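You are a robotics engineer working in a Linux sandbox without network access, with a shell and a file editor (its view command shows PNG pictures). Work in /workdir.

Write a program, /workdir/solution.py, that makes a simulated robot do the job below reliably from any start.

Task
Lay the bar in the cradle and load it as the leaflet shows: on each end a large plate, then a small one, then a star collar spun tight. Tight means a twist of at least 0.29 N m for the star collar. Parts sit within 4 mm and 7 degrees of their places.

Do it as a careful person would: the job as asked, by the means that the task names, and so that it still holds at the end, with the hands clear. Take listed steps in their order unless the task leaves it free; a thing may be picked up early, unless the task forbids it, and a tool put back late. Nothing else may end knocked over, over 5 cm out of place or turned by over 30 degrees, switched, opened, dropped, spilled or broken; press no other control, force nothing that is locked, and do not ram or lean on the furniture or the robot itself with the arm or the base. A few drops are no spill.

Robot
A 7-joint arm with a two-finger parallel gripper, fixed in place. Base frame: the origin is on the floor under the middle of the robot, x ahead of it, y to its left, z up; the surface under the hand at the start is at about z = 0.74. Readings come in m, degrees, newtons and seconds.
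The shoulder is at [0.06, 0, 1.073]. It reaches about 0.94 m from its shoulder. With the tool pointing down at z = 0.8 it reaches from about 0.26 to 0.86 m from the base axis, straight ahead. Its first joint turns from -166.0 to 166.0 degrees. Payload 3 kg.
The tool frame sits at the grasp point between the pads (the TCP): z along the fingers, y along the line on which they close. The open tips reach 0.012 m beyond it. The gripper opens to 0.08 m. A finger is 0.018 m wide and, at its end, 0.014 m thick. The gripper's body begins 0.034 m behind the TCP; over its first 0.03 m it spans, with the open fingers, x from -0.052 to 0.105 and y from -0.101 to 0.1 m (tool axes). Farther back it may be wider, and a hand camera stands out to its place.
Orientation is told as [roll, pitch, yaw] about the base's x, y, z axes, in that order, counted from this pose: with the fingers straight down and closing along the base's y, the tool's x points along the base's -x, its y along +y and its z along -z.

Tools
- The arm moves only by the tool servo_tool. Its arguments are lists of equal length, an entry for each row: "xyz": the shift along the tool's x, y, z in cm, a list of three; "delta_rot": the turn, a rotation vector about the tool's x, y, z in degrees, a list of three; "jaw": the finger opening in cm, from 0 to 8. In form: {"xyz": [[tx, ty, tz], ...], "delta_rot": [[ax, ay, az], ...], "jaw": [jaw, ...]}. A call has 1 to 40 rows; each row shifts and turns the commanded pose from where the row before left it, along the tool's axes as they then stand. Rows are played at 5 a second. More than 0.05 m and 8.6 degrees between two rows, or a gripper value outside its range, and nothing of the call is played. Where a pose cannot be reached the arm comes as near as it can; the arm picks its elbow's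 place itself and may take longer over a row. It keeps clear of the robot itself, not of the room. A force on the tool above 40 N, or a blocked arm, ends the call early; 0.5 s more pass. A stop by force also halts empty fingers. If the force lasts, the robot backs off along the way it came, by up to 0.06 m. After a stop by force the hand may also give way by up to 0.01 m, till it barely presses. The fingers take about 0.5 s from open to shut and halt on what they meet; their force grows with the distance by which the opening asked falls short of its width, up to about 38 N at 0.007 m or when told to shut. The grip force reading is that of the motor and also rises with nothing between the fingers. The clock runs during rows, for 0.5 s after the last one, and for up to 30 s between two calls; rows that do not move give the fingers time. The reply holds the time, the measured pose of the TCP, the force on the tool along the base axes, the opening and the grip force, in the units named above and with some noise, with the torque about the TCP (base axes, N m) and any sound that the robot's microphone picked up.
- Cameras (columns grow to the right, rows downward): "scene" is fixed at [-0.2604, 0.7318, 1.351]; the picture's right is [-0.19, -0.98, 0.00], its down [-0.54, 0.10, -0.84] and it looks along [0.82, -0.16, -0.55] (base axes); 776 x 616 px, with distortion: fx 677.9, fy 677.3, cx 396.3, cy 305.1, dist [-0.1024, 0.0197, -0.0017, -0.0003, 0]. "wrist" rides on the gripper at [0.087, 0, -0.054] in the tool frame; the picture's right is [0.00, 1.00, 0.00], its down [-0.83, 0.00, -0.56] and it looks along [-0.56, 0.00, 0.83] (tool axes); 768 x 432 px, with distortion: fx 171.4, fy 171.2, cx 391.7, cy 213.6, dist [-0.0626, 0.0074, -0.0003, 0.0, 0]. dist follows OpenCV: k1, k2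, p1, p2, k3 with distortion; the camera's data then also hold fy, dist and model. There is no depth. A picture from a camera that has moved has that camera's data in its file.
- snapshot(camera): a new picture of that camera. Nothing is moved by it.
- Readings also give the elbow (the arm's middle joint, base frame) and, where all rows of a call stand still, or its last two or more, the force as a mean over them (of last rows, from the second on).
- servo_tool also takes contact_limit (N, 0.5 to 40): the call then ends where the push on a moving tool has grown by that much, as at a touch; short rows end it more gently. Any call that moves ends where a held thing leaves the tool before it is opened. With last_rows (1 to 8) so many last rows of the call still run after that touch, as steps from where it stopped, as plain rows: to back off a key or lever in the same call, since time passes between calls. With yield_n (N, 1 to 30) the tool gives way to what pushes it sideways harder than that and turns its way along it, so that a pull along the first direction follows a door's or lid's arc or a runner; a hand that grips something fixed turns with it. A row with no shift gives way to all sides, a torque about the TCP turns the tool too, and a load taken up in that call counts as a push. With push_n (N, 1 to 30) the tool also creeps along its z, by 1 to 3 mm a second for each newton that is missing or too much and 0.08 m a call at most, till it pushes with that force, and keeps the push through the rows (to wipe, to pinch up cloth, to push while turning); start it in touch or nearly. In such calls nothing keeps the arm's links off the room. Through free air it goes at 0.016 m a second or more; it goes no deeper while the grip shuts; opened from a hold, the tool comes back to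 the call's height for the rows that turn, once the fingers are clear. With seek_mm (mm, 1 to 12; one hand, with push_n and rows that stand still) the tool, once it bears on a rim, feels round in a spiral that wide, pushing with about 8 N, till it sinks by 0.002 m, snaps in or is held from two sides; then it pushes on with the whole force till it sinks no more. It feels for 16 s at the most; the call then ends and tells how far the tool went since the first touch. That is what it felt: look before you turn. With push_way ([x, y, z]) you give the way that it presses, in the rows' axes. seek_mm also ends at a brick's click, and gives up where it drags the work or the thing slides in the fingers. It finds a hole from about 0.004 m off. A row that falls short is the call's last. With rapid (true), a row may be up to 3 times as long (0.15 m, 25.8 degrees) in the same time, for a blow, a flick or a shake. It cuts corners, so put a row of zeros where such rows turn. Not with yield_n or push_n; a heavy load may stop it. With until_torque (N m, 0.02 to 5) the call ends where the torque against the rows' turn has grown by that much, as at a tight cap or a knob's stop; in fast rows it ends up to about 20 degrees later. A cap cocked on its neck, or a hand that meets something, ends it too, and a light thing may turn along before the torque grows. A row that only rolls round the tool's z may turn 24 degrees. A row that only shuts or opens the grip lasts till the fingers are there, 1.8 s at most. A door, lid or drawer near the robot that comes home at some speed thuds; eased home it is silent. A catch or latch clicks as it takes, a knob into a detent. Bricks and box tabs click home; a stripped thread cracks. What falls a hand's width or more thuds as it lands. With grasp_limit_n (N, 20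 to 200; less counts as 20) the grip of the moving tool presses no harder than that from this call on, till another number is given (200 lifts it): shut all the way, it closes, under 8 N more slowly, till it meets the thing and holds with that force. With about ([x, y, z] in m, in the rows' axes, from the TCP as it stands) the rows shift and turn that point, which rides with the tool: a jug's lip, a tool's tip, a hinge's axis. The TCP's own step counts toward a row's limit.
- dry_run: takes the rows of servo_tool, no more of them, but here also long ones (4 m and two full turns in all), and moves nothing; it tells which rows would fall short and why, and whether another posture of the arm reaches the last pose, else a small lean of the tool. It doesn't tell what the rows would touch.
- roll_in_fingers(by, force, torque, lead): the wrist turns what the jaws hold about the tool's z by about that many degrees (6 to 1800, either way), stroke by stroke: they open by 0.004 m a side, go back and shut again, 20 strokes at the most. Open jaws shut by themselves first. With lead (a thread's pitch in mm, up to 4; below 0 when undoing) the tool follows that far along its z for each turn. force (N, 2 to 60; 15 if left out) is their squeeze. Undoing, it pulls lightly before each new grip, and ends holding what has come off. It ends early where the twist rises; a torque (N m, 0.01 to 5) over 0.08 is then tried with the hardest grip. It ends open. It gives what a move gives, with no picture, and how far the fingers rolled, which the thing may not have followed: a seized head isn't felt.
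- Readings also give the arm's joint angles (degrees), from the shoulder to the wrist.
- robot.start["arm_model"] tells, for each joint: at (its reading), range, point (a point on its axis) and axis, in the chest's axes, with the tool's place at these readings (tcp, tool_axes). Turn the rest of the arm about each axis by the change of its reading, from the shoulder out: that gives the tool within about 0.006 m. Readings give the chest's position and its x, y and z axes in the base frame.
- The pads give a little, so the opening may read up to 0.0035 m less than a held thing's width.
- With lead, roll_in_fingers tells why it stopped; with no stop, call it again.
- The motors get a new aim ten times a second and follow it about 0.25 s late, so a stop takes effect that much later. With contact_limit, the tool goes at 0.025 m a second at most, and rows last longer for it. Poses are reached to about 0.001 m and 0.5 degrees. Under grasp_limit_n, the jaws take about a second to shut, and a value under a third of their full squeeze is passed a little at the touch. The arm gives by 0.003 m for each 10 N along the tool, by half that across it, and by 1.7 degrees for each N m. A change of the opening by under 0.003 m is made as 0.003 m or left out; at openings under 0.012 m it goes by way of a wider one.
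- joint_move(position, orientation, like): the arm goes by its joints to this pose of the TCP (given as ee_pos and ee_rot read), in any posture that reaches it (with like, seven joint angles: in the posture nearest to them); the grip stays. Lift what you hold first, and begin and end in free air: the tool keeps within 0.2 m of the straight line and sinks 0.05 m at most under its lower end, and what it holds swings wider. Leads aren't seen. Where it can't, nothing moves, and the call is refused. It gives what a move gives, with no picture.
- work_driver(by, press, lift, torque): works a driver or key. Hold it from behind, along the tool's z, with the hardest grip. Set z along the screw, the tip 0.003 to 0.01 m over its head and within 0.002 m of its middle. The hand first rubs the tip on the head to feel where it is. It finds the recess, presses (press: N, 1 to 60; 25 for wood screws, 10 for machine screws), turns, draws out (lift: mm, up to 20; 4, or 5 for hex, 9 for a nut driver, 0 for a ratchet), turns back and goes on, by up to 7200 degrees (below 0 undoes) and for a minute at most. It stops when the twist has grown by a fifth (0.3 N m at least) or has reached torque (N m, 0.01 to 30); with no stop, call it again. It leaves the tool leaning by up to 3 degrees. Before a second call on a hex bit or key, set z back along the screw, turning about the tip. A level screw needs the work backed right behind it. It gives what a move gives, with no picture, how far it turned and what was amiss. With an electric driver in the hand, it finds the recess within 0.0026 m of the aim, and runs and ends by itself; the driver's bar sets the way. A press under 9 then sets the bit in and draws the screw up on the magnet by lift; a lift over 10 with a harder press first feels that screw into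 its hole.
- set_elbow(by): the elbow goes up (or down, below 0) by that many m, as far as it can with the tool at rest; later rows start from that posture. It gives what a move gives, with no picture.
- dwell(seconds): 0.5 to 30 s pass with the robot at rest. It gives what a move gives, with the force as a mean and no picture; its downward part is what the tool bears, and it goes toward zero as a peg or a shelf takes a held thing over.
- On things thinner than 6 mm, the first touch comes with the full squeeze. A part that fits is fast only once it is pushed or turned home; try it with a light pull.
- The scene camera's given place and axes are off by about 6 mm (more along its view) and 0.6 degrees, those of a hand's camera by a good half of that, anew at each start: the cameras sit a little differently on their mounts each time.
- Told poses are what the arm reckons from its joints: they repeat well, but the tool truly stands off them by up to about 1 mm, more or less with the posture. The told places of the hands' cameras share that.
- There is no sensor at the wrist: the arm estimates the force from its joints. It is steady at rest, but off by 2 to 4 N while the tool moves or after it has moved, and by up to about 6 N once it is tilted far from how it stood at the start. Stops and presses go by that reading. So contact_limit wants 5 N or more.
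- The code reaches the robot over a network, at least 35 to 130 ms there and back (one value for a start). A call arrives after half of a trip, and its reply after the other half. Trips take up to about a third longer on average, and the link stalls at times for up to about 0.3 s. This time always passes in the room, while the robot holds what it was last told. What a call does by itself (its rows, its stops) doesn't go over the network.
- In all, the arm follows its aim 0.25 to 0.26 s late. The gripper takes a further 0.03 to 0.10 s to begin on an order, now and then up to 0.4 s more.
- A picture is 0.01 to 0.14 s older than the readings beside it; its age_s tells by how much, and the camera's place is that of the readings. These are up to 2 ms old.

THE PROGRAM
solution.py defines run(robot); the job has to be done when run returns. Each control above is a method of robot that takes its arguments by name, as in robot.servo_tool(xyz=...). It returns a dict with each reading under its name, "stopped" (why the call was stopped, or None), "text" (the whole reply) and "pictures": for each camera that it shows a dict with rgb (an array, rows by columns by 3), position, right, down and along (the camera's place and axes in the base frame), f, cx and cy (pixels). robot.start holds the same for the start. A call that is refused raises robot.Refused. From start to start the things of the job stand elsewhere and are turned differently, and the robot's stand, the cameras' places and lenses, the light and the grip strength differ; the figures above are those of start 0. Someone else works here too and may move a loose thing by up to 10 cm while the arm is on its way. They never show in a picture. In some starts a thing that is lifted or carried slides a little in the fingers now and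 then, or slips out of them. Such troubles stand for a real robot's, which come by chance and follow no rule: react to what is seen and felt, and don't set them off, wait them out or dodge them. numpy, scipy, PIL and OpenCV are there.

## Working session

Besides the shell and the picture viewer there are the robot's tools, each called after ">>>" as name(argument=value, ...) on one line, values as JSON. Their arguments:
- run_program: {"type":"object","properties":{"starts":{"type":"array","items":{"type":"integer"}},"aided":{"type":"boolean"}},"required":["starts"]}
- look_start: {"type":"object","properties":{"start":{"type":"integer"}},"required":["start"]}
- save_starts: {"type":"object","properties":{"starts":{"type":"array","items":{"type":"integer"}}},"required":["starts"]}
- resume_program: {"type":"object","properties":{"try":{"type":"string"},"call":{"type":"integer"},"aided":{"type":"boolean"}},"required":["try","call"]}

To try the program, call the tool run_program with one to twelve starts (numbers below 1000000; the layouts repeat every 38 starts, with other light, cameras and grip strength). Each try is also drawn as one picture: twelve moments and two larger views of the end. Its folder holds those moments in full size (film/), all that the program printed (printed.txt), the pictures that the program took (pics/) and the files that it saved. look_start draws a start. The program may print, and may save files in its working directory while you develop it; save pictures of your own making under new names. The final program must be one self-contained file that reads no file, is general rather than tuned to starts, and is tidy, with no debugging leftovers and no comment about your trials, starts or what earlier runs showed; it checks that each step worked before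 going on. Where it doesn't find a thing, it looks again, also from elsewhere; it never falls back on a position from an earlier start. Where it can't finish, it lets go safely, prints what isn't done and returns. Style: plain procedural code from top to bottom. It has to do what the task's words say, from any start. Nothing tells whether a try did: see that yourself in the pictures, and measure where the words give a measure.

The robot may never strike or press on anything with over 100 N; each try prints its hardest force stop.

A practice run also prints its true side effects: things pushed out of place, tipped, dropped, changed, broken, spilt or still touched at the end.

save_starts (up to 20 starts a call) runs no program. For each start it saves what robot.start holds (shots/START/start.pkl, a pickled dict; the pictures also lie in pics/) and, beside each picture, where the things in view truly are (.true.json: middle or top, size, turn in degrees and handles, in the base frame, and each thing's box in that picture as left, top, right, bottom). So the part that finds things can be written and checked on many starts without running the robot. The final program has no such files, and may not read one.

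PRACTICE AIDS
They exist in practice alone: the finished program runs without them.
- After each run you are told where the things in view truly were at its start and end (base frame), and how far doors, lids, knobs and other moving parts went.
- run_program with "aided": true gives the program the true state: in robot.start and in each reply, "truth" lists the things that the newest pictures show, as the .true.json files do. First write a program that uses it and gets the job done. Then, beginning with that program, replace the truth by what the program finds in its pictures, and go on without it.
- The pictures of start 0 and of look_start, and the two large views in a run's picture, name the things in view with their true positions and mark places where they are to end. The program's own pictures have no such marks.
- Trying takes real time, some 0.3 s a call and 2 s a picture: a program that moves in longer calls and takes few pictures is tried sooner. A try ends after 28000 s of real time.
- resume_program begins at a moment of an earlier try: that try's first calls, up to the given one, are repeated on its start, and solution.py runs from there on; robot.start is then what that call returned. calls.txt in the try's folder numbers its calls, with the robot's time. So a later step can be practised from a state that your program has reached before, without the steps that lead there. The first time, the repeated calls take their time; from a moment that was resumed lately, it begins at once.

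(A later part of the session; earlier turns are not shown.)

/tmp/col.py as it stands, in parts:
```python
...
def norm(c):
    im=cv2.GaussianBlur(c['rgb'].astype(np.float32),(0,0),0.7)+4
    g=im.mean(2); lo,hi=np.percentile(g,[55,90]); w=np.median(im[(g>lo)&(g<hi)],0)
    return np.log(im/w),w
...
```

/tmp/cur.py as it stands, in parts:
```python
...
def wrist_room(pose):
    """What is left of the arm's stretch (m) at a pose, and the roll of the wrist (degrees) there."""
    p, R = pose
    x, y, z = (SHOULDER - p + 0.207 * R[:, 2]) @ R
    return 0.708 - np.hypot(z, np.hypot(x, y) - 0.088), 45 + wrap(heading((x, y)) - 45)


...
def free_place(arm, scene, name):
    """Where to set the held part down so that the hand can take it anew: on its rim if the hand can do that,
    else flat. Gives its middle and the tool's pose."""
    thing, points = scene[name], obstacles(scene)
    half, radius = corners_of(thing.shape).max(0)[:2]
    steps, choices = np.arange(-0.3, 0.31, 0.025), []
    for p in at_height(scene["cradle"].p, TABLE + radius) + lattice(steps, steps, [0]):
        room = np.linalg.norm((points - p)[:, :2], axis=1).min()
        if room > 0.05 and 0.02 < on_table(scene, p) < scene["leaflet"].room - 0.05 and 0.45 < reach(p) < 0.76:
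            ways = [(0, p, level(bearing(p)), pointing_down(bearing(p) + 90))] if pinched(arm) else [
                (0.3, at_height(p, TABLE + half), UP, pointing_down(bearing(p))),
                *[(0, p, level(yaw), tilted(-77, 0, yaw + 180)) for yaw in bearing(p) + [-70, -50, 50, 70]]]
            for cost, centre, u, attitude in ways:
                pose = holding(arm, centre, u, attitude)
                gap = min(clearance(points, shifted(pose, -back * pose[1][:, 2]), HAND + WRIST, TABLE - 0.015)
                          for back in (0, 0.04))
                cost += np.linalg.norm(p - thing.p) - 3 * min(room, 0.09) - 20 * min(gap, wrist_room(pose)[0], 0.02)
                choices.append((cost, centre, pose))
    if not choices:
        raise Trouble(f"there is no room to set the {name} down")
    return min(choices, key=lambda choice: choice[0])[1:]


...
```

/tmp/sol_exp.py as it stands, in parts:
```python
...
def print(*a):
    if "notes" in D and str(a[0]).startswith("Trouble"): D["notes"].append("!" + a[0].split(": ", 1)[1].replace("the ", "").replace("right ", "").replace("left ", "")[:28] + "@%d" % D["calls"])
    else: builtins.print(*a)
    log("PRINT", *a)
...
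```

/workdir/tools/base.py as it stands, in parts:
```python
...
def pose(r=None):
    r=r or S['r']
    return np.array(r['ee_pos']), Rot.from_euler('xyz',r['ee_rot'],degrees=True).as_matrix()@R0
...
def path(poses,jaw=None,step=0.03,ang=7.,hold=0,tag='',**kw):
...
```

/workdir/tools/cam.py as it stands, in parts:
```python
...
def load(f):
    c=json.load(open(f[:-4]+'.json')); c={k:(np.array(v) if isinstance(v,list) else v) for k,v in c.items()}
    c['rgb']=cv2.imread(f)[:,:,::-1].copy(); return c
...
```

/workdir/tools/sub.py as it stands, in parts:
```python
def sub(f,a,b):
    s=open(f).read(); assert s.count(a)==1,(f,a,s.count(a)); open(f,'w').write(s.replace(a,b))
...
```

>>> run_program(starts=[460,461,462,463,464,465,466,467,468,469], aided=true)

```text
start 460: the program ran to its end; ended at 846 s after 294 calls; force stops 0; side effects: bell large left is still touched; picture: runs/078_start460/film.png
truly, at the start (base frame, m): dumbbell cradle middle [0.795, 0.079, 0.788], turned 108.0 degrees; dumbbell bar middle [0.629, 0.165, 0.762], turned -178.0 degrees; large weight plate middle [0.782, 0.323, 0.794], turned -14.0 degrees; small weight plate middle [0.797, 0.373, 0.784], turned 165.0 degrees; large weight plate middle [0.822, -0.127, 0.794], turned -176.0 degrees; small weight plate middle [0.822, -0.179, 0.784], turned 3.0 degrees; star collar middle [0.81, 0.423, 0.772], turned 69.0 degrees; star collar middle [0.826, -0.231, 0.772], turned -93.0 degrees
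truly, at the end (base frame, m): dumbbell cradle middle [0.739, 0.079, 0.788], turned 109.0 degrees; dumbbell bar middle [0.739, 0.077, 0.825], turned -161.0 degrees; large weight plate middle [0.786, 0.334, 0.794], turned -81.0 degrees; small weight plate middle [0.801, 0.38, 0.784], turned 165.0 degrees; large weight plate middle [0.822, -0.127, 0.794], turned -176.0 degrees; small weight plate middle [0.822, -0.179, 0.784], turned 3.0 degrees; star collar middle [0.813, 0.431, 0.772], turned 22.0 degrees; star collar middle [0.774, -0.023, 0.825], turned -161.0 degrees; plate stand middle [0.8, 0.381, 0.751], turned -104.0 degrees; leaflet middle [1.005, 0.152, 0.873], turned -89.0 degrees
!DROP.@37 [0.62 z6 t5 r0.70 e3] !fingers met something on the@55 [0.63 z7 t1 r0.70 e3] [0.68 z7 t1 r0.70 e3] [0.51 z22 t85 r0.63 e3] ON@136 !fingers met something on the@150 [0.56 z31 t87 r0.86 e3] !fingers met something on the@168 [0.54 z32 t90 r0.86 e1] !fingers met something on the@186 [0.55 z33 t90 r0.87 e1] !fingers met something on the@204 [0.57 z33 t89 r0.87 e2] !fingers met something on the@222 [0.58 z33 t90 r0.87 e1] !fingers met something on the@240 [0.61 z33 t89 r0.87 e1] !fingers met something on the@258 [0.56 z32 t90 r0.87 e1] !fingers met something on the@276 [0.56 z32 t90 r0.87 e1] !fingers met something on the@294 FAILED the left collar could not be put in its place
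calls 294 real 1293

start 461: the program ran to its end; ended at 598 s after 204 calls; force stops 0; side effects: bell large left is still touched; picture: runs/078_start461/film.png
truly, at the start (base frame, m): dumbbell cradle middle [0.572, 0.568, 0.788], turned 169.0 degrees; dumbbell bar middle [0.402, 0.504, 0.762], turned -135.0 degrees; large weight plate middle [0.327, 0.751, 0.794], turned 26.0 degrees; small weight plate middle [0.306, 0.799, 0.784], turned -154.0 degrees; large weight plate middle [0.582, 0.32, 0.794], turned -132.0 degrees; small weight plate middle [0.618, 0.283, 0.784], turned 48.0 degrees; star collar middle [0.283, 0.846, 0.772], turned 109.0 degrees; star collar middle [0.658, 0.248, 0.772], turned -49.0 degrees; plate stand middle [0.619, 0.283, 0.751], turned -42.0 degrees; room door middle [0.365, -0.365, 0.999], turned to 0.0 degrees (shut 0.0, open 100.0)
truly, at the end (base frame, m): dumbbell cradle middle [0.469, 0.547, 0.788], turned 156.0 degrees; dumbbell bar middle [0.468, 0.548, 0.825], turned -115.0 degrees; large weight plate middle [0.326, 0.759, 0.794], turned -51.0 degrees; small weight plate middle [0.307, 0.803, 0.785], turned -154.0 degrees; large weight plate middle [0.582, 0.32, 0.794], turned -132.0 degrees; small weight plate middle [0.618, 0.283, 0.784], turned 48.0 degrees; star collar middle [0.283, 0.849, 0.772], turned 43.0 degrees; star collar middle [0.564, 0.503, 0.825], turned 65.0 degrees; plate stand middle [0.306, 0.802, 0.751], turned -64.0 degrees; leaflet middle [0.685, 0.756, 0.873], turned -45.0 degrees
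truly, parts that move: room door turns from 0 (shut) to 100 (open) degrees: 0 at the start, 0 to 0 on the way, 0 at the end
!DROP.@40 [0.33 z23 t90 r0.82 e1] ON@70 !collar is not in its place.@72 [0.55 z30 t88 r0.88 e3] !collar is not in its place.@87 [0.53 z30 t87 r0.88 e2] !fingers met something on the@105 [0.52 z33 t87 r0.88 e2] !collar is not in its place.@120 [0.52 z31 t87 r0.88 e2] !fingers met something on the@138 [0.52 z29 t88 r0.88 e3] !collar is not in its place.@153 [0.53 z30 t87 r0.88 e2] !fingers met something on the@171 [0.47 z33 t86 r0.88 e1] !collar is not in its place.@186 [0.56 z31 t87 r0.88 e2] !fingers met something on the@204 FAILED the left collar could not be put in its place
calls 204 real 1065

start 462: the program ran to its end; ended at 448 s after 149 calls; force stops 0; side effects: none; picture: runs/078_start462/film.png
truly, at the start (base frame, m): dumbbell cradle middle [0.463, 0.545, 0.788], turned -113.0 degrees; dumbbell bar middle [0.351, 0.419, 0.762], turned -136.0 degrees; large weight plate middle [0.219, 0.645, 0.794], turned 33.0 degrees; small weight plate middle [0.193, 0.691, 0.784], turned -148.0 degrees; large weight plate middle [0.541, 0.366, 0.794], turned -155.0 degrees; small weight plate middle [0.561, 0.318, 0.784], turned 25.0 degrees; star collar middle [0.164, 0.734, 0.772], turned 116.0 degrees; star collar middle [0.584, 0.271, 0.772], turned -72.0 degrees
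truly, at the end (base frame, m): dumbbell cradle middle [0.446, 0.53, 0.788], turned -34.0 degrees; dumbbell bar middle [0.444, 0.53, 0.825], turned -124.0 degrees; large weight plate middle [0.219, 0.645, 0.794], turned 33.0 degrees; small weight plate middle [0.193, 0.691, 0.784], turned -148.0 degrees; large weight plate middle [0.541, 0.366, 0.794], turned -155.0 degrees; small weight plate middle [0.56, 0.318, 0.784], turned 27.0 degrees; star collar middle [0.164, 0.734, 0.772], turned 116.0 degrees; star collar middle [0.552, 0.338, 0.772], turned 49.0 degrees; plate stand middle [0.561, 0.318, 0.751], turned -65.0 degrees
!DROP.@76 [0.32 z43 t87 r0.45 e177] [0.42 z31 t70 r0.61 e27] [0.30 z39 t36 r0.95 e353] [0.36 z33 t73 r0.42 e175] [0.36 z30 t77 r0.77 e238] [0.30 z23 t90 r0.78 e221] [0.29 z38 t75 r0.76 e187] [0.27 z29 t62 r0.70 e179] [0.28 z23 t90 r0.49 e220] FAILED lost
calls 149 real 918

start 463: the program ran to its end; ended at 591 s after 208 calls; force stops 0; side effects: bell bar is still touched; bell large right is still touched; picture: runs/078_start463/film.png
truly, at the start (base frame, m): dumbbell cradle middle [0.349, 0.727, 0.788], turned -147.0 degrees; dumbbell bar middle [0.286, 0.545, 0.762], turned -132.0 degrees; large weight plate middle [0.141, 0.751, 0.794], turned 39.0 degrees; small weight plate middle [0.11, 0.793, 0.784], turned -141.0 degrees; large weight plate middle [0.511, 0.516, 0.794], turned -124.0 degrees; small weight plate middle [0.553, 0.484, 0.784], turned 56.0 degrees; star collar middle [0.077, 0.833, 0.772], turned 122.0 degrees; star collar middle [0.596, 0.456, 0.772], turned -41.0 degrees
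truly, at the end (base frame, m): dumbbell cradle middle [0.309, 0.633, 0.788], turned 167.0 degrees; dumbbell bar middle [0.308, 0.633, 0.825], turned -102.0 degrees; large weight plate middle [0.141, 0.751, 0.794], turned 39.0 degrees; small weight plate middle [0.11, 0.793, 0.784], turned -141.0 degrees; large weight plate middle [0.512, 0.511, 0.793], turned -127.0 degrees; small weight plate middle [0.555, 0.481, 0.785], turned 55.0 degrees; star collar middle [0.077, 0.833, 0.772], turned 122.0 degrees; star collar middle [0.492, 0.565, 0.753], turned 166.0 degrees; plate stand middle [0.555, 0.482, 0.751], turned -35.0 degrees; leaflet middle [0.551, 0.808, 0.873], turned -45.0 degrees; plate stand middle [0.11, 0.793, 0.751], turned -51.0 degrees
!DROP.@67 [0.66 z10 t20 r0.71 e3] !fingers met something on the@85 [0.66 z9 t19 r0.71 e4] !fingers met something on the@103 [0.66 z10 t19 r0.71 e4] !fingers met something on the@121 [0.65 z10 t20 r0.71 e4] !fingers met something on the@139 [0.63 z9 t5 r0.71 e4] !fingers met something on the@156 [0.65 z9 t8 r0.71 e4] !fingers met something on the@173 [0.65 z11 t21 r0.71 e3] !fingers met something on the@190 [0.64 z9 t20 r0.71 e4] !fingers met something on the@208 FAILED the right collar could not be put in its place
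calls 208 real 1016

start 464: the program ran to its end; ended at 702 s after 264 calls; force stops 0; side effects: bell large left is still touched; picture: runs/078_start464/film.png
truly, at the start (base frame, m): dumbbell cradle middle [0.544, 0.548, 0.788], turned -127.0 degrees; dumbbell bar middle [0.421, 0.487, 0.762], turned -129.0 degrees; large weight plate middle [0.264, 0.735, 0.794], turned 51.0 degrees; small weight plate middle [0.225, 0.77, 0.784], turned -129.0 degrees; large weight plate middle [0.629, 0.298, 0.794], turned -111.0 degrees; small weight plate middle [0.676, 0.277, 0.784], turned 69.0 degrees; star collar middle [0.184, 0.802, 0.772], turned 135.0 degrees; star collar middle [0.725, 0.26, 0.772], turned -28.0 degrees; plate stand middle [0.677, 0.278, 0.751], turned -21.0 degrees
truly, at the end (base frame, m): dumbbell cradle middle [0.506, 0.511, 0.788], turned 152.0 degrees; dumbbell bar middle [0.505, 0.511, 0.825], turned -118.0 degrees; large weight plate middle [0.258, 0.745, 0.794], turned -15.0 degrees; small weight plate middle [0.222, 0.777, 0.784], turned -128.0 degrees; large weight plate middle [0.629, 0.298, 0.794], turned -111.0 degrees; small weight plate middle [0.676, 0.277, 0.784], turned 69.0 degrees; star collar middle [0.181, 0.808, 0.772], turned 150.0 degrees; star collar middle [0.599, 0.462, 0.825], turned -118.0 degrees; plate stand middle [0.222, 0.776, 0.751], turned -38.0 degrees
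!DROP.@85 [0.52 z23 t90 r0.66 e1] ON@114 !fingers met something on the@119 [0.59 z31 t90 r0.81 e1] !fingers met something on the@138 [0.61 z32 t90 r0.81 e0] !fingers met something on the@156 [0.60 z31 t90 r0.81 e1] !fingers met something on the@174 [0.55 z34 t88 r0.81 e2] !fingers met something on the@192 [0.59 z32 t90 r0.81 e1] !fingers met something on the@210 [0.61 z32 t90 r0.81 e1] !fingers met something on the@228 [0.57 z31 t90 r0.82 e1] !fingers met something on the@246 [0.55 z33 t78 r0.82 e3] !fingers met something on the@264 FAILED the left collar could not be put in its place
calls 264 real 1090

start 465: the program ran to its end; ended at 349 s after 159 calls; force stops 0; side effects: none; picture: runs/078_start465/film.png
truly, at the start (base frame, m): dumbbell cradle middle [0.332, 0.671, 0.788], turned 86.0 degrees; dumbbell bar middle [0.213, 0.564, 0.762], turned -139.0 degrees; large weight plate middle [0.13, 0.752, 0.794], turned 81.0 degrees; small weight plate middle [0.079, 0.763, 0.784], turned -99.0 degrees; large weight plate middle [0.442, 0.375, 0.794], turned -146.0 degrees; small weight plate middle [0.469, 0.331, 0.784], turned 34.0 degrees; star collar middle [0.028, 0.769, 0.772], turned 165.0 degrees; star collar middle [0.499, 0.288, 0.772], turned -63.0 degrees; plate stand middle [0.079, 0.762, 0.751], turned -9.0 degrees
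truly, at the end (base frame, m): dumbbell cradle middle [0.325, 0.632, 0.788], turned 159.0 degrees; dumbbell bar middle [0.326, 0.632, 0.825], turned -111.0 degrees; large weight plate middle [0.13, 0.752, 0.794], turned 81.0 degrees; small weight plate middle [0.079, 0.763, 0.784], turned -99.0 degrees; large weight plate middle [0.442, 0.379, 0.794], turned -142.0 degrees; small weight plate middle [0.471, 0.335, 0.784], turned 38.0 degrees; star collar middle [0.227, 0.671, 0.825], turned 69.0 degrees; star collar middle [0.425, 0.593, 0.825], turned -111.0 degrees; plate stand middle [0.079, 0.762, 0.751], turned -9.0 degrees; leaflet middle [0.544, 0.756, 0.873], turned -45.0 degrees; plate stand middle [0.472, 0.336, 0.751], turned -53.0 degrees
!collar slipped out of finger@74 [0.75 z37 t67 r0.52 e1] !fingers met something on the@93 [0.75 z37 t66 r0.52 e1] ON@122 !collar slipped out of finger@129 [0.77 z37 t67 r0.77 e1] ON@159
calls 159 real 461

start 466: the program ran to its end; ended at 1002 s after 315 calls; force stops 1, the hardest at 40 N; side effects: none; picture: runs/078_start466/film.png
truly, at the start (base frame, m): dumbbell cradle middle [0.372, 0.761, 0.788], turned 75.0 degrees; dumbbell bar middle [0.309, 0.607, 0.762], turned -132.0 degrees; large weight plate middle [0.174, 0.73, 0.794], turned 44.0 degrees; small weight plate middle [0.14, 0.769, 0.784], turned -136.0 degrees; large weight plate middle [0.545, 0.546, 0.794], turned -128.0 degrees; small weight plate middle [0.585, 0.512, 0.784], turned 52.0 degrees; star collar middle [0.104, 0.806, 0.772], turned 127.0 degrees; star collar middle [0.626, 0.481, 0.772], turned -44.0 degrees; plate stand middle [0.585, 0.513, 0.751], turned -38.0 degrees
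truly, at the end (base frame, m): dumbbell cradle middle [0.366, 0.655, 0.788], turned 160.0 degrees; dumbbell bar middle [0.367, 0.655, 0.825], turned 71.0 degrees; large weight plate middle [0.174, 0.73, 0.794], turned 44.0 degrees; small weight plate middle [0.14, 0.769, 0.784], turned -136.0 degrees; large weight plate middle [0.545, 0.546, 0.794], turned -128.0 degrees; small weight plate middle [0.586, 0.511, 0.785], turned 111.0 degrees; star collar middle [0.104, 0.806, 0.772], turned 127.0 degrees; star collar middle [0.566, 0.522, 0.773], turned 87.0 degrees; plate stand middle [0.585, 0.513, 0.751], turned -38.0 degrees; leaflet middle [0.564, 0.867, 0.873], turned -45.0 degrees
!DROP.@67 [0.69 z31 t62 r0.73 e2] !place is out of reach.@81 [0.40 z24 t82 r0.73 e26] [0.35 z26 t61 r0.86 e149] [0.25 z30 t89 r0.79 e58] [0.37 z31 t74 r0.52 e212] [0.36 z24 t69 r0.88 e160] [0.40 z17 t57 r0.88 e199] [0.50 z23 t90 r0.72 e36] !collar was not found.@150 [0.45 z37 t88 r0.71 e38] !fingers met something on the@167 [0.46 z42 t87 r0.71 e39] !fingers met something on the@185 [0.43 z23 t90 r0.71 e42] !fingers met something on the@204 [0.53 z32 t77 r0.71 e34] !collar was not found.@225 [0.47 z34 t89 r0.71 e38] !fingers met something on the@242 [0.40 z41 t89 r0.71 e37] [0.36 z48 t74 r0.76 e43] [0.33 z30 t67 r0.87 e155] [0.37 z29 t77 r0.52 e212] [0.37 z23 t63 r0.87 e159] [0.43 z20 t54 r0.88 e200] [0.40 z41 t87 r0.71 e37] [0.25 z36 t90 r0.75 e44] [0.29 z23 t90 r0.88 e164] FAILED lost
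calls 315 real 1485

start 467: the program ran to its end; ended at 833 s after 294 calls; force stops 0; side effects: bell large left is still touched; picture: runs/078_start467/film.png
truly, at the start (base frame, m): dumbbell cradle middle [0.463, 0.583, 0.788], turned 37.0 degrees; dumbbell bar middle [0.39, 0.474, 0.762], turned -133.0 degrees; large weight plate middle [0.222, 0.696, 0.794], turned 24.0 degrees; small weight plate middle [0.204, 0.745, 0.784], turned -156.0 degrees; large weight plate middle [0.594, 0.441, 0.794], turned -136.0 degrees; small weight plate middle [0.628, 0.401, 0.784], turned 44.0 degrees; star collar middle [0.181, 0.792, 0.772], turned 108.0 degrees; star collar middle [0.665, 0.364, 0.772], turned -53.0 degrees
truly, at the end (base frame, m): dumbbell cradle middle [0.394, 0.601, 0.788], turned -10.0 degrees; dumbbell bar middle [0.393, 0.601, 0.825], turned -101.0 degrees; large weight plate middle [0.219, 0.718, 0.794], turned -41.0 degrees; small weight plate middle [0.201, 0.763, 0.784], turned -155.0 degrees; large weight plate middle [0.594, 0.441, 0.794], turned -136.0 degrees; small weight plate middle [0.628, 0.401, 0.784], turned 44.0 degrees; star collar middle [0.178, 0.81, 0.772], turned 118.0 degrees; star collar middle [0.498, 0.582, 0.825], turned -101.0 degrees; plate stand middle [0.2, 0.763, 0.751], turned -65.0 degrees
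!DROP.@67 [0.74 z6 t3 r0.70 e3] [0.78 z6 t4 r0.59 e3] [0.49 z23 t90 r0.59 e1] ON@145 !fingers met something on the@150 [0.65 z31 t89 r0.80 e1] !fingers met something on the@168 [0.64 z31 t89 r0.80 e1] !fingers met something on the@186 [0.65 z31 t90 r0.81 e1] !fingers met something on the@204 [0.64 z31 t90 r0.81 e1] !fingers met something on the@222 [0.66 z31 t87 r0.81 e1] !fingers met something on the@240 [0.59 z30 t87 r0.81 e2] !fingers met something on the@258 [0.58 z31 t87 r0.82 e1] !fingers met something on the@276 [0.57 z30 t87 r0.82 e2] !fingers met something on the@294 FAILED the left collar could not be put in its place
calls 294 real 1267

start 468: the program ran to its end; ended at 1029 s after 357 calls; force stops 1, the hardest at 40 N; side effects: bell large left is still touched; picture: runs/078_start468/film.png
truly, at the start (base frame, m): dumbbell cradle middle [0.577, 0.543, 0.788], turned 73.0 degrees; dumbbell bar middle [0.445, 0.46, 0.762], turned -127.0 degrees; large weight plate middle [0.309, 0.642, 0.794], turned 38.0 degrees; small weight plate middle [0.28, 0.685, 0.784], turned -142.0 degrees; large weight plate middle [0.733, 0.314, 0.794], turned -115.0 degrees; small weight plate middle [0.779, 0.29, 0.784], turned 65.0 degrees; star collar middle [0.247, 0.725, 0.772], turned 121.0 degrees; star collar middle [0.827, 0.269, 0.772], turned -31.0 degrees; plate stand middle [0.279, 0.684, 0.751], turned -52.0 degrees
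truly, at the end (base frame, m): dumbbell cradle middle [0.533, 0.495, 0.788], turned 140.0 degrees; dumbbell bar middle [0.532, 0.495, 0.825], turned -130.0 degrees; large weight plate middle [0.307, 0.651, 0.794], turned -32.0 degrees; small weight plate middle [0.28, 0.691, 0.784], turned -143.0 degrees; large weight plate middle [0.742, 0.315, 0.794], turned -115.0 degrees; small weight plate middle [0.788, 0.29, 0.784], turned 64.0 degrees; star collar middle [0.248, 0.732, 0.772], turned 123.0 degrees; star collar middle [0.613, 0.427, 0.825], turned -130.0 degrees; plate stand middle [0.279, 0.691, 0.751], turned -53.0 degrees
!fingers met something on the@63 [0.65 z30 t90 r0.81 e2] !fingers met something on the@81 [0.68 z30 t89 r0.81 e2] !fingers met something on the@99 [0.66 z30 t89 r0.82 e2] !fingers met something on the@117 [0.70 z29 t89 r0.82 e3] !fingers met something on the@135 [0.70 z30 t88 r0.82 e2] !fingers met something on the@153 [0.71 z30 t90 r0.82 e2] [0.54 z24 t87 r0.70 e1] ON@206 !fingers met something on the@211 [0.63 z31 t90 r0.75 e1] !fingers met something on the@229 [0.44 z33 t83 r0.75 e5] !fingers met something on the@247 [0.60 z31 t90 r0.75 e1] !fingers met something on the@266 [0.68 z31 t88 r0.75 e1] !fingers met something on the@284 [0.64 z31 t90 r0.75 e1] !fingers met something on the@302 [0.57 z31 t86 r0.75 e2] !fingers met something on the@321 [0.62 z30 t86 r0.75 e2] !fingers met something on the@339 [0.56 z31 t90 r0.75 e1] !fingers met something on the@357 FAILED the left collar could not be put in its place
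calls 357 real 1414

start 469: the program ran to its end; ended at 779 s after 269 calls; force stops 0; side effects: none; picture: runs/078_start469/film.png
truly, at the start (base frame, m): dumbbell cradle middle [0.441, 0.583, 0.788], turned 36.0 degrees; dumbbell bar middle [0.324, 0.526, 0.762], turned -133.0 degrees; large weight plate middle [0.208, 0.658, 0.794], turned 32.0 degrees; small weight plate middle [0.182, 0.704, 0.784], turned -148.0 degrees; large weight plate middle [0.511, 0.372, 0.794], turned -128.0 degrees; small weight plate middle [0.55, 0.337, 0.784], turned 51.0 degrees; star collar middle [0.154, 0.748, 0.772], turned 115.0 degrees; star collar middle [0.591, 0.305, 0.772], turned -45.0 degrees; plate stand middle [0.55, 0.338, 0.751], turned -38.0 degrees
truly, at the end (base frame, m): dumbbell cradle middle [0.426, 0.566, 0.788], turned -18.0 degrees; dumbbell bar middle [0.425, 0.566, 0.825], turned -108.0 degrees; large weight plate middle [0.208, 0.658, 0.794], turned 32.0 degrees; small weight plate middle [0.182, 0.704, 0.784], turned -148.0 degrees; large weight plate middle [0.511, 0.371, 0.794], turned -128.0 degrees; small weight plate middle [0.55, 0.337, 0.784], turned 51.0 degrees; star collar middle [0.154, 0.748, 0.772], turned 115.0 degrees; star collar middle [0.712, 0.483, 0.749], turned 153.0 degrees; plate stand middle [0.55, 0.338, 0.751], turned -38.0 degrees
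!DROP.@58 [0.77 z12 t7 r0.66 e1] [0.79 z9 t0 r0.67 e-1] !stopped in row 15: arm was b@103 [0.75 z10 t3 r0.67 e1] !stopped in row 15: arm was b@127 [0.76 z10 t6 r0.67 e1] !stopped in row 26: arm was b@151 [0.77 z10 t0 r0.75 e1] !stopped in row 16: arm was b@175 [0.76 z9 t1 r0.76 e-1] !stopped in row 15: arm was b@199 [0.74 z9 t1 r0.76 e1] !collar slipped out of finger@222 [0.72 z10 t4 r0.75 e1] !stopped in row 19: arm was b@244 [0.70 z10 t0 r0.81 e1] !collar slipped out of finger@269 FAILED the right collar could not be put in its place
calls 269 real 1153
```

```bash
cd /workdir && awk '/DROP/{f=1} f' runs/078_start469/log.txt | grep -v "snap wrist" | cut -c1-250 | sed -n '8,62p'
```

```text
  [64] servo n11 j8.0 t126 p [0.4047, 0.4447, 1.0002] [0.0, -0.1, 92.0] F [1.1, 0.0, 0.4] w 0.0795 0.0 q [35, 7, 18, 121, -3, 52, -38]  
  [66] servo n23 j8.0 t132 p [0.5784, 0.3975, 0.9] [-0.1, 0.0, -42.6] F [-0.3, 1.1, 1.5] w 0.0795 0.0 q [42, 30, -5, 103, 4, 47, 78]  
  [68] servo n15 j8.0 t136 p [0.5779, 0.3977, 0.8998] [0.1, -0.4, 37.6] F [-1.5, 0.6, 1.1] w 0.0795 0.0 q [30, 30, 9, 104, -6, 47, 4]  
  [70] servo n15 j8.0 t140 p [0.5787, 0.397, 0.9004] [0.1, 0.2, 117.3] F [-0.4, 1.5, 0.6] w 0.0795 0.1 q [17, 32, 23, 103, -16, 49, -70]  
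POSE 0.77 [0.5855 0.3961 0.752 ] tilt 7 true (array([-1.,  0.,  1.]), 173)
>> take right collar 0.8245 call 71
CHOOSE right collar None cost 123 hand 10.2 fingers 0.9 stretch 0.016 roll 20 lean 32
  [72] servo n13 j6.8 t162 p [0.5855, 0.3972, 0.8941] [0.2, 32.4, 60.0] F [-0.7, 1.6, -0.6] w 0.0675 0.0 q [36, 54, 7, 61, -15, 97, -16]  
MEASURE#12 True 0.75 moved 0.4 right collar err ax 0.2 lat 0.3 z 1.0 yaw 28.2 tilt 173
  [74] servo n5 j6.8 t167 p [0.597, 0.4146, 0.7902] [0.5, 32.1, 59.8] F [-0.1, -0.3, 0.4] w 0.0675 0.1 q [38, 70, 7, 46, -15, 95, -15]  
  [75] servo n2 j6.8 t168 p [0.5976, 0.4155, 0.7901] [0.4, 32.1, 59.8] F [-0.2, 0.8, 0.4] w 0.0675 0.1 q [38, 70, 7, 45, -15, 96, -15]  
  [76] servo n6 j6.8 t171 p [0.5862, 0.3968, 0.756] [0.1, 32.1, 59.3] F [0.8, 1.0, 0.1] w 0.0675 0.0 q [36, 66, 7, 58, -16, 87, -13]  
  [77] servo n2 j0.0 t172 p [0.5861, 0.3969, 0.7559] [0.1, 32.1, 59.3] F [0.5, 1.3, 0.5] w 0.0507 39.9 q [36, 66, 7, 58, -16, 87, -13]  
  [78] servo n6 j0.0 t174 p [0.5856, 0.3968, 0.8283] [0.1, 32.0, 59.3] F [0.4, -0.3, -0.9] w 0.0505 40.0 q [36, 58, 7, 62, -15, 91, -14]  
<< take False
>> set_down right collar call 78
  [79] servo n9 j0.0 t178 p [0.673, 0.2652, 0.7838] [-0.1, 24.7, 23.1] F [1.2, 1.4, -0.8] w 0.0505 40.1 q [21, 59, 3, 66, -3, 79, 2]  
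  [80] servo n8 j0.0 t180 p [0.6744, 0.2662, 0.7551] [0.0, 24.7, 23.2] F [-1.5, -0.9, 1.4] w 0.0505 39.5 q [21, 63, 3, 64, -3, 78, 2] STOP stopped in row 8: the force on the tool changed by as much as was asked; the commanded pose now lies on the row
  [81] servo n2 j5.4 t181 p [0.6744, 0.2662, 0.7551] [0.0, 24.7, 23.2] F [-0.8, 0.4, 1.8] w 0.0536 0.1 q [21, 63, 3, 64, -3, 78, 2]  
  [82] servo n6 j5.4 t183 p [0.6856, 0.2717, 0.7819] [0.0, 24.7, 23.2] F [0.8, 0.1, 0.1] w 0.0536 0.0 q [22, 63, 3, 59, -3, 83, 1]  
  [83] servo n4 j5.4 t184 p [0.6864, 0.2711, 0.8948] [0.0, 24.6, 23.2] F [-1.9, -0.7, -1.3] w 0.0536 0.1 q [21, 54, 4, 60, -3, 92, 1]  
>> find_again right collar call 83
>> look_round call 83
  [84] servo n11 j5.4 t187 p [0.6034, 0.1265, 0.9998] [0.2, 0.0, -26.6] F [0.0, 0.5, 0.8] w 0.0536 0.1 q [19, 6, -6, 122, 1, 52, 39]  
  [86] servo n11 j5.4 t190 p [0.5642, 0.218, 0.9996] [-0.2, 0.0, 23.1] F [0.4, 0.4, -1.0] w 0.0536 0.0 q [22, 5, 1, 124, 0, 52, 1]  
  [88] servo n11 j5.4 t194 p [0.5232, 0.3102, 1.0005] [0.1, 0.0, 73.6] F [0.1, -0.2, 0.6] w 0.0536 0.0 q [25, 6, 9, 122, -1, 52, -39]  
  [90] servo n22 j5.4 t199 p [0.6683, 0.2636, 0.8995] [-0.1, 0.1, -56.3] F [0.1, 0.6, 0.9] w 0.0536 0.0 q [33, 32, -11, 101, 8, 49, 75]  
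  [92] servo n15 j5.4 t203 p [0.6678, 0.2641, 0.9] [0.0, 0.0, 23.4] F [0.0, -1.5, -0.6] w 0.0536 0.0 q [21, 31, 3, 101, -2, 48, 1]  
  [94] servo n15 j5.4 t207 p [0.668, 0.2635, 0.9005] [-0.3, 0.0, 103.5] F [-0.2, 1.5, -0.7] w 0.0536 0.0 q [8, 32, 17, 101, -12, 49, -73]  
POSE 0.79 [0.6741 0.2662 0.7488] tilt 0 true None
>> take right collar 0.8245 call 95
CHOOSE right collar None cost 121 hand 5.9 fingers 4.8 stretch 0.180 roll 1 lean 25
  [96] servo n15 j6.8 t231 p [0.6737, 0.266, 0.8945] [-0.1, -24.7, 24.1] F [0.6, -0.3, 0.0] w 0.0676 0.0 q [22, 27, 1, 118, -1, 10, 0]  
MEASURE#13 True 0.84 moved 0.4 right collar at [0.6743 0.2665 0.749 ] yaw -153.4
  [98] servo n5 j6.8 t236 p [0.6588, 0.2606, 0.7963] [0.1, -25.2, 24.1] F [1.2, -0.5, -0.7] w 0.0676 0.1 q [22, 38, 1, 119, -1, -3, 0]  
  [99] servo n2 j6.8 t237 p [0.6585, 0.2593, 0.7952] [0.1, -25.2, 24.1] F [1.5, -0.5, 1.1] w 0.0676 0.1 q [22, 39, 1, 119, -1, -3, 0]  
  [100] servo n5 j6.8 t240 p [0.6745, 0.2664, 0.7594] [-0.2, -24.9, 23.8] F [-1.4, 0.4, -0.2] w 0.0676 0.0 q [23, 46, 0, 113, -1, -3, 0]  
  [101] servo n2 j0.0 t241 p [0.6744, 0.2664, 0.7594] [-0.2, -24.9, 23.8] F [-1.3, 0.4, 0.1] w 0.0504 39.5 q [24, 46, 0, 113, -1, -3, 0]  
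  [102] servo n7 j0.0 t243 p [0.675, 0.2666, 0.8348] [0.0, -24.6, 23.7] F [-0.3, 1.0, -2.0] w 0.0504 40.1 q [23, 35, 0, 117, -1, 4, 0]  
<< take True
>> set_down right collar call 102
  [103] servo n24 j0.0 t248 p [0.7018, 0.2603, 0.8137] [42.2, 16.1, -45.8] F [0.3, 0.1, -0.8] w 0.0504 40.0 q [-22, 55, 48, 110, 33, 0, 20] STOP stopped in row 15: the arm was blocked; the commanded pose is now the measured one the forearm leant on s
PRINT Trouble with the right collar: stopped in row 15: the arm was blocked; the commanded pose is now the measured one.
>> let_go call 103
  [104] servo n22 j0.0 t249 p [0.7019, 0.2603, 0.8147] [42.2, 16.2, -45.8] F [-1.8, 0.2, -0.9] w 0.0504 39.9 q [-22, 55, 48, 110, 34, 0, 20] STOP stopped in row 2: the arm was blocked; the commanded pose is now the measured one the forearm leant on s
  [105] servo n14 j0.0 t252 p [0.6739, 0.2659, 0.7599] [-0.1, -25.2, 24.0] F [0.1, 0.9, 0.4] w 0.0504 39.8 q [23, 45, 0, 113, -1, -4, 0]  
  [106] servo n2 j6.6 t254 p [0.6742, 0.2664, 0.76] [-0.1, -25.1, 24.0] F [0.8, -0.7, 1.3] w 0.0664 0.2 q [23, 45, 0, 113, -1, -3, 0]  
  [107] servo n11 j6.6 t257 p [0.6734, 0.2667, 0.9197] [-0.1, -25.1, 24.0] F [-0.5, 0.3, -1.4] w 0.0664 0.2 q [23, 24, 1, 119, -1, 12, 0]  
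>> find_again right collar call 107
>> look_round call 107
  [108] servo n12 j6.6 t260 p [0.6038, 0.1272, 1.0] [-0.1, 0.1, -26.4] F [1.0, 0.5, -0.1] w 0.0664 0.1 q [22, 6, -9, 121, 1, 52, 39]  
  [110] servo n11 j6.6 t263 p [0.5639, 0.2186, 1.0003] [0.1, 0.0, 23.2] F [1.1, -0.6, 0.1] w 0.0664 0.0 q [25, 5, -1, 124, 0, 52, 0]  
  [112] servo n11 j6.6 t266 p [0.5249, 0.3099, 0.9997] [-0.1, 0.1, 73.8] F [0.7, -0.2, -0.9] w 0.0664 0.1 q [28, 6, 6, 122, -1, 52, -39]  
  [114] servo n22 j6.6 t272 p [0.6683, 0.265, 0.9004] [0.1, -0.2, -56.6] F [-1.6, -0.5, 0.4] w 0.0664 0.0 q [36, 32, -13, 101, 9, 48, 75]  
  [116] servo n15 j6.6 t276 p [0.6681, 0.264, 0.9002] [0.3, 0.1, 23.5] F [-0.4, 0.0, -0.3] w 0.0664 0.1 q [22, 31, 1, 101, 0, 48, 0]  
```

View /workdir/runs/078_start469/film.png

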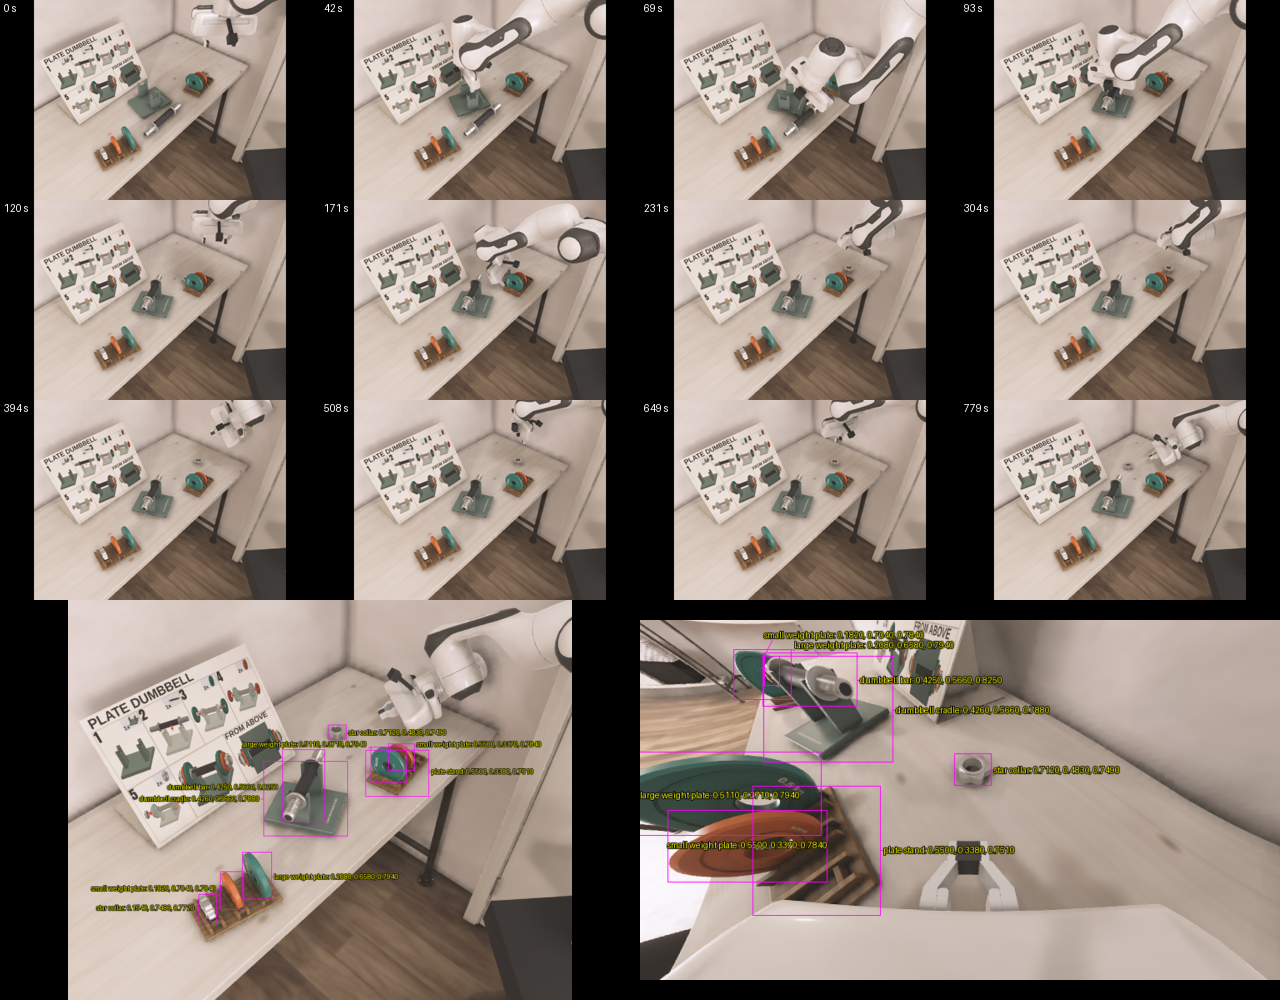

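```bash
cd /workdir && grep -h "leant" runs/078_start469/log.txt | sed 's/.* p \[/[/; s/F \[.*STOP//' | cut -c1-260 | head -4; grep -h "leaflet" runs/078_start469/log.txt | head -2; python - <<'E'
exec(open('tools/sub.py').read())
sub('src/f_job.py','''                cost += np.linalg.norm(p - thing.p) - 3 * min(room, 0.09) - 20 * min(gap, wrist_room(pose)[0], 0.02)
                choices.append((cost, centre, pose))
''','''                aside = abs((pose[0] - 0.25 * pose[1][:, 2] - scene["leaflet"].p) @ scene["leaflet"].R[:, 0])
                cost += np.linalg.norm(p - thing.p) - 3 * min(room, 0.09) - 20 * min(gap, wrist_room(pose)[0], 0.02)
                choices.append((cost + 4 * max(aside - 0.4, 0), centre, pose))
''')
sub('src/f_job.py','''    """Where to set the held part down so that the hand can take it anew: on its rim if the hand can do that,
    else flat. Gives its middle and the tool's pose."""''','''    """Where to set the held part down so that the hand can take it anew: on its rim if the hand can do that,
    else flat, and with the wrist kept off the walls. Gives its middle and the tool's pose."""''')
E
cat src/*.py > /tmp/cur.py; cat > /tmp/fp.py <<'E'
import sys,pickle,glob; sys.path.insert(0,'/tmp'); import cur, solution_076 as old; from cur import *
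np.set_printoptions(precision=2,suppress=True)
for f in sorted(glob.glob('/workdir/runs/078_start4*/state_*.pkl')+glob.glob('/workdir/runs/055_*/state_*.pkl')):
    try: a,args=pickle.load(open(f,'rb'))
    except Exception as e: continue
    scene,name=args[0],args[-1]
    if not isinstance(name,str) or scene[name].on!='hand': continue
    arm=SimpleNamespace(**a); out=[]
    for m in (old,cur):
        try: p,pose=m.free_place(arm,scene,name)
        except Exception as e: out.append(str(e)); continue
        L=scene['leaflet']; out.append('%s z%.2f aside %.2f'%(p[:2],pose[1][2,2],(pose[0]-0.25*pose[1][:,2]-L.p)@L.R[:,0]))
    print(f.split('runs/')[1][:24],name[:11],*out,sep=' | ')
E
timeout 100 python /tmp/fp.py
```

```text
[0.7018, 0.2603, 0.8137] [42.2, 16.1, -45.8]  stopped in row 15: the arm was blocked; the commanded pose is now the measured one the forearm leant on something, up to 20 N
[0.7019, 0.2603, 0.8147] [42.2, 16.2, -45.8]  stopped in row 2: the arm was blocked; the commanded pose is now the measured one the forearm leant on something, up to 15 N
[0.6989, 0.2636, 0.8139] [42.7, 15.0, -43.9]  stopped in row 15: the arm was blocked; the commanded pose is now the measured one the forearm leant on something, up to 24 N
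[0.6972, 0.2636, 0.8153] [42.7, 14.9, -44.0]  stopped in row 2: the arm was blocked; the commanded pose is now the measured one the forearm leant on something, up to 31 N
    leaflet err ax -0.8 lat -117.1 z -133.0 yaw 89.0 tilt 0
055_start12/state_138.pk | left large  | [0.61 0.35] z-0.23 aside 0.23 | [0.61 0.35] z-0.23 aside 0.23
055_start12/state_181.pk | left large  | [0.63 0.32] z-0.22 aside 0.31 | [0.63 0.32] z-0.22 aside 0.31
055_start12/state_206.pk | left large  | [0.61 0.35] z-0.22 aside 0.23 | [0.61 0.35] z-0.22 aside 0.23
055_start12/state_348.pk | left large  | [0.54 0.4 ] z-0.22 aside 0.22 | [0.54 0.4 ] z-0.22 aside 0.22
055_start15/state_119.pk | right large | [0.57 0.26] z-0.22 aside 0.37 | [0.57 0.26] z-0.22 aside 0.37
055_start15/state_181.pk | left large  | [0.35 0.49] z-0.23 aside -0.23 | [0.35 0.49] z-0.23 aside -0.23
055_start15/state_205.pk | left large  | [0.35 0.49] z-0.22 aside -0.23 | [0.35 0.49] z-0.22 aside -0.23
055_start21/state_157.pk | left large  | [0.35 0.56] z-0.22 aside -0.37 | [0.35 0.56] z-0.22 aside -0.37
055_start21/state_181.pk | left large  | [0.33 0.54] z-0.22 aside -0.37 | [0.33 0.54] z-0.22 aside -0.37
055_start21/state_205.pk | left large  | [0.33 0.49] z-0.23 aside -0.34 | [0.33 0.49] z-0.23 aside -0.34
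055_start21/state_263.pk | left large  | [0.33 0.49] z-0.22 aside -0.35 | [0.33 0.49] z-0.22 aside -0.35
055_start21/state_289.pk | left large  | [0.33 0.49] z-0.22 aside -0.35 | [0.33 0.49] z-0.22 aside -0.35
055_start21/state_50.pkl | right large | [0.8  0.14] z-0.22 aside 0.55 | [0.33 0.49] z-0.22 aside -0.38
055_start21/state_72.pkl | right large | [0.8  0.14] z-0.23 aside 0.55 | [0.33 0.49] z-0.23 aside -0.38
055_start21/state_96.pkl | right large | [0.8  0.14] z-0.22 aside 0.55 | [0.33 0.49] z-0.22 aside -0.38
055_start24/state_227.pk | left large  | [0.24 0.64] z-0.23 aside -0.20 | [0.24 0.64] z-0.23 aside -0.20
055_start24/state_308.pk | left large  | [0.4  0.47] z-0.22 aside -0.09 | [0.4  0.47] z-0.22 aside -0.09
055_start24/state_370.pk | left large  | [0.4  0.47] z-0.22 aside -0.09 | [0.4  0.47] z-0.22 aside -0.09
055_start24/state_416.pk | left large  | [0.4  0.46] z-0.22 aside -0.04 | [0.4  0.46] z-0.22 aside -0.04
055_start29/state_130.pk | right large | [0.63 0.22] z-0.22 aside 0.58 | [0.16 0.6 ] z-0.22 aside -0.20
078_start460/state_96.pk | right colla | [ 0.69 -0.05] z-0.42 aside 0.39 | [ 0.69 -0.05] z-0.42 aside 0.39
078_start467/state_111.p | right colla | [0.52 0.38] z-0.42 aside -0.07 | [0.52 0.38] z-0.42 aside -0.07
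078_start467/state_87.pk | right colla | [0.47 0.43] z-0.97 aside 0.06 | [0.47 0.43] z-0.97 aside 0.06
078_start468/state_173.p | right colla | [0.73 0.2 ] z-1.00 aside 0.31 | [0.73 0.2 ] z-1.00 aside 0.31
078_start469/state_102.p | right colla | [0.72 0.27] z-0.42 aside 0.62 | [0.72 0.27] z-0.91 aside 0.47
078_start469/state_126.p | right colla | [0.72 0.27] z-0.42 aside 0.62 | [0.72 0.27] z-0.91 aside 0.47
078_start469/state_150.p | right colla | [0.72 0.27] z-0.42 aside 0.62 | [0.72 0.27] z-0.91 aside 0.47
078_start469/state_174.p | right colla | [0.72 0.29] z-0.42 aside 0.61 | [0.72 0.27] z-0.91 aside 0.47
078_start469/state_198.p | right colla | [0.72 0.29] z-0.42 aside 0.61 | [0.72 0.27] z-0.91 aside 0.47
078_start469/state_243.p | right colla | [0.72 0.34] z-0.42 aside 0.65 | [0.72 0.27] z-0.91 aside 0.47
078_start469/state_268.p | right colla | [0.72 0.37] z-0.42 aside 0.64 | [0.72 0.27] z-0.91 aside 0.47
078_start469/state_78.pk | right colla | [0.67 0.27] z-0.91 aside 0.52 | [0.6  0.44] z-0.91 aside 0.31
```

```bash
cd /workdir && python - <<'E'
exec(open('tools/sub.py').read())
sub('src/f_job.py','''                cost += np.linalg.norm(p - thing.p) - 3 * min(room, 0.09) - 20 * min(gap, wrist_room(pose)[0], 0.02)
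                choices.append((cost + 4 * max(aside - 0.4, 0), centre, pose))
''','''                cost += min(np.linalg.norm(p - thing.p), 0.2) + 4 * max(aside - 0.42, 0) - 3 * min(room, 0.09)
                choices.append((cost - 20 * min(gap, wrist_room(pose)[0], 0.02), centre, pose))
''')
E
cat src/*.py > /tmp/cur.py; timeout 100 python /tmp/fp.py | awk -F'|' '$3" "!=$4" " && $3!=$4" "'
```

```text
055_start21/state_205.pk | left large  | [0.33 0.49] z-0.23 aside -0.34 | [0.2  0.61] z-0.23 aside -0.38
055_start21/state_289.pk | left large  | [0.33 0.49] z-0.22 aside -0.35 | [0.2  0.62] z-0.22 aside -0.39
055_start21/state_50.pkl | right large | [0.8  0.14] z-0.22 aside 0.55 | [0.23 0.59] z-0.22 aside -0.42
055_start21/state_72.pkl | right large | [0.8  0.14] z-0.23 aside 0.55 | [0.23 0.59] z-0.23 aside -0.42
055_start21/state_96.pkl | right large | [0.8  0.14] z-0.22 aside 0.55 | [0.23 0.59] z-0.22 aside -0.42
055_start29/state_130.pk | right large | [0.63 0.22] z-0.22 aside 0.58 | [0.16 0.6 ] z-0.22 aside -0.20
078_start468/state_173.p | right colla | [0.73 0.2 ] z-1.00 aside 0.31 | [0.61 0.32] z-1.00 aside 0.14
078_start469/state_102.p | right colla | [0.72 0.27] z-0.42 aside 0.62 | [0.72 0.27] z-0.91 aside 0.47
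078_start469/state_126.p | right colla | [0.72 0.27] z-0.42 aside 0.62 | [0.72 0.27] z-0.91 aside 0.47
078_start469/state_150.p | right colla | [0.72 0.27] z-0.42 aside 0.62 | [0.72 0.27] z-0.91 aside 0.47
078_start469/state_174.p | right colla | [0.72 0.29] z-0.42 aside 0.61 | [0.72 0.27] z-0.91 aside 0.47
078_start469/state_198.p | right colla | [0.72 0.29] z-0.42 aside 0.61 | [0.72 0.27] z-0.91 aside 0.47
078_start469/state_243.p | right colla | [0.72 0.34] z-0.42 aside 0.65 | [0.72 0.27] z-0.91 aside 0.47
078_start469/state_268.p | right colla | [0.72 0.37] z-0.42 aside 0.64 | [0.72 0.27] z-0.91 aside 0.47
078_start469/state_78.pk | right colla | [0.67 0.27] z-0.91 aside 0.52 | [0.6  0.44] z-0.91 aside 0.31
```

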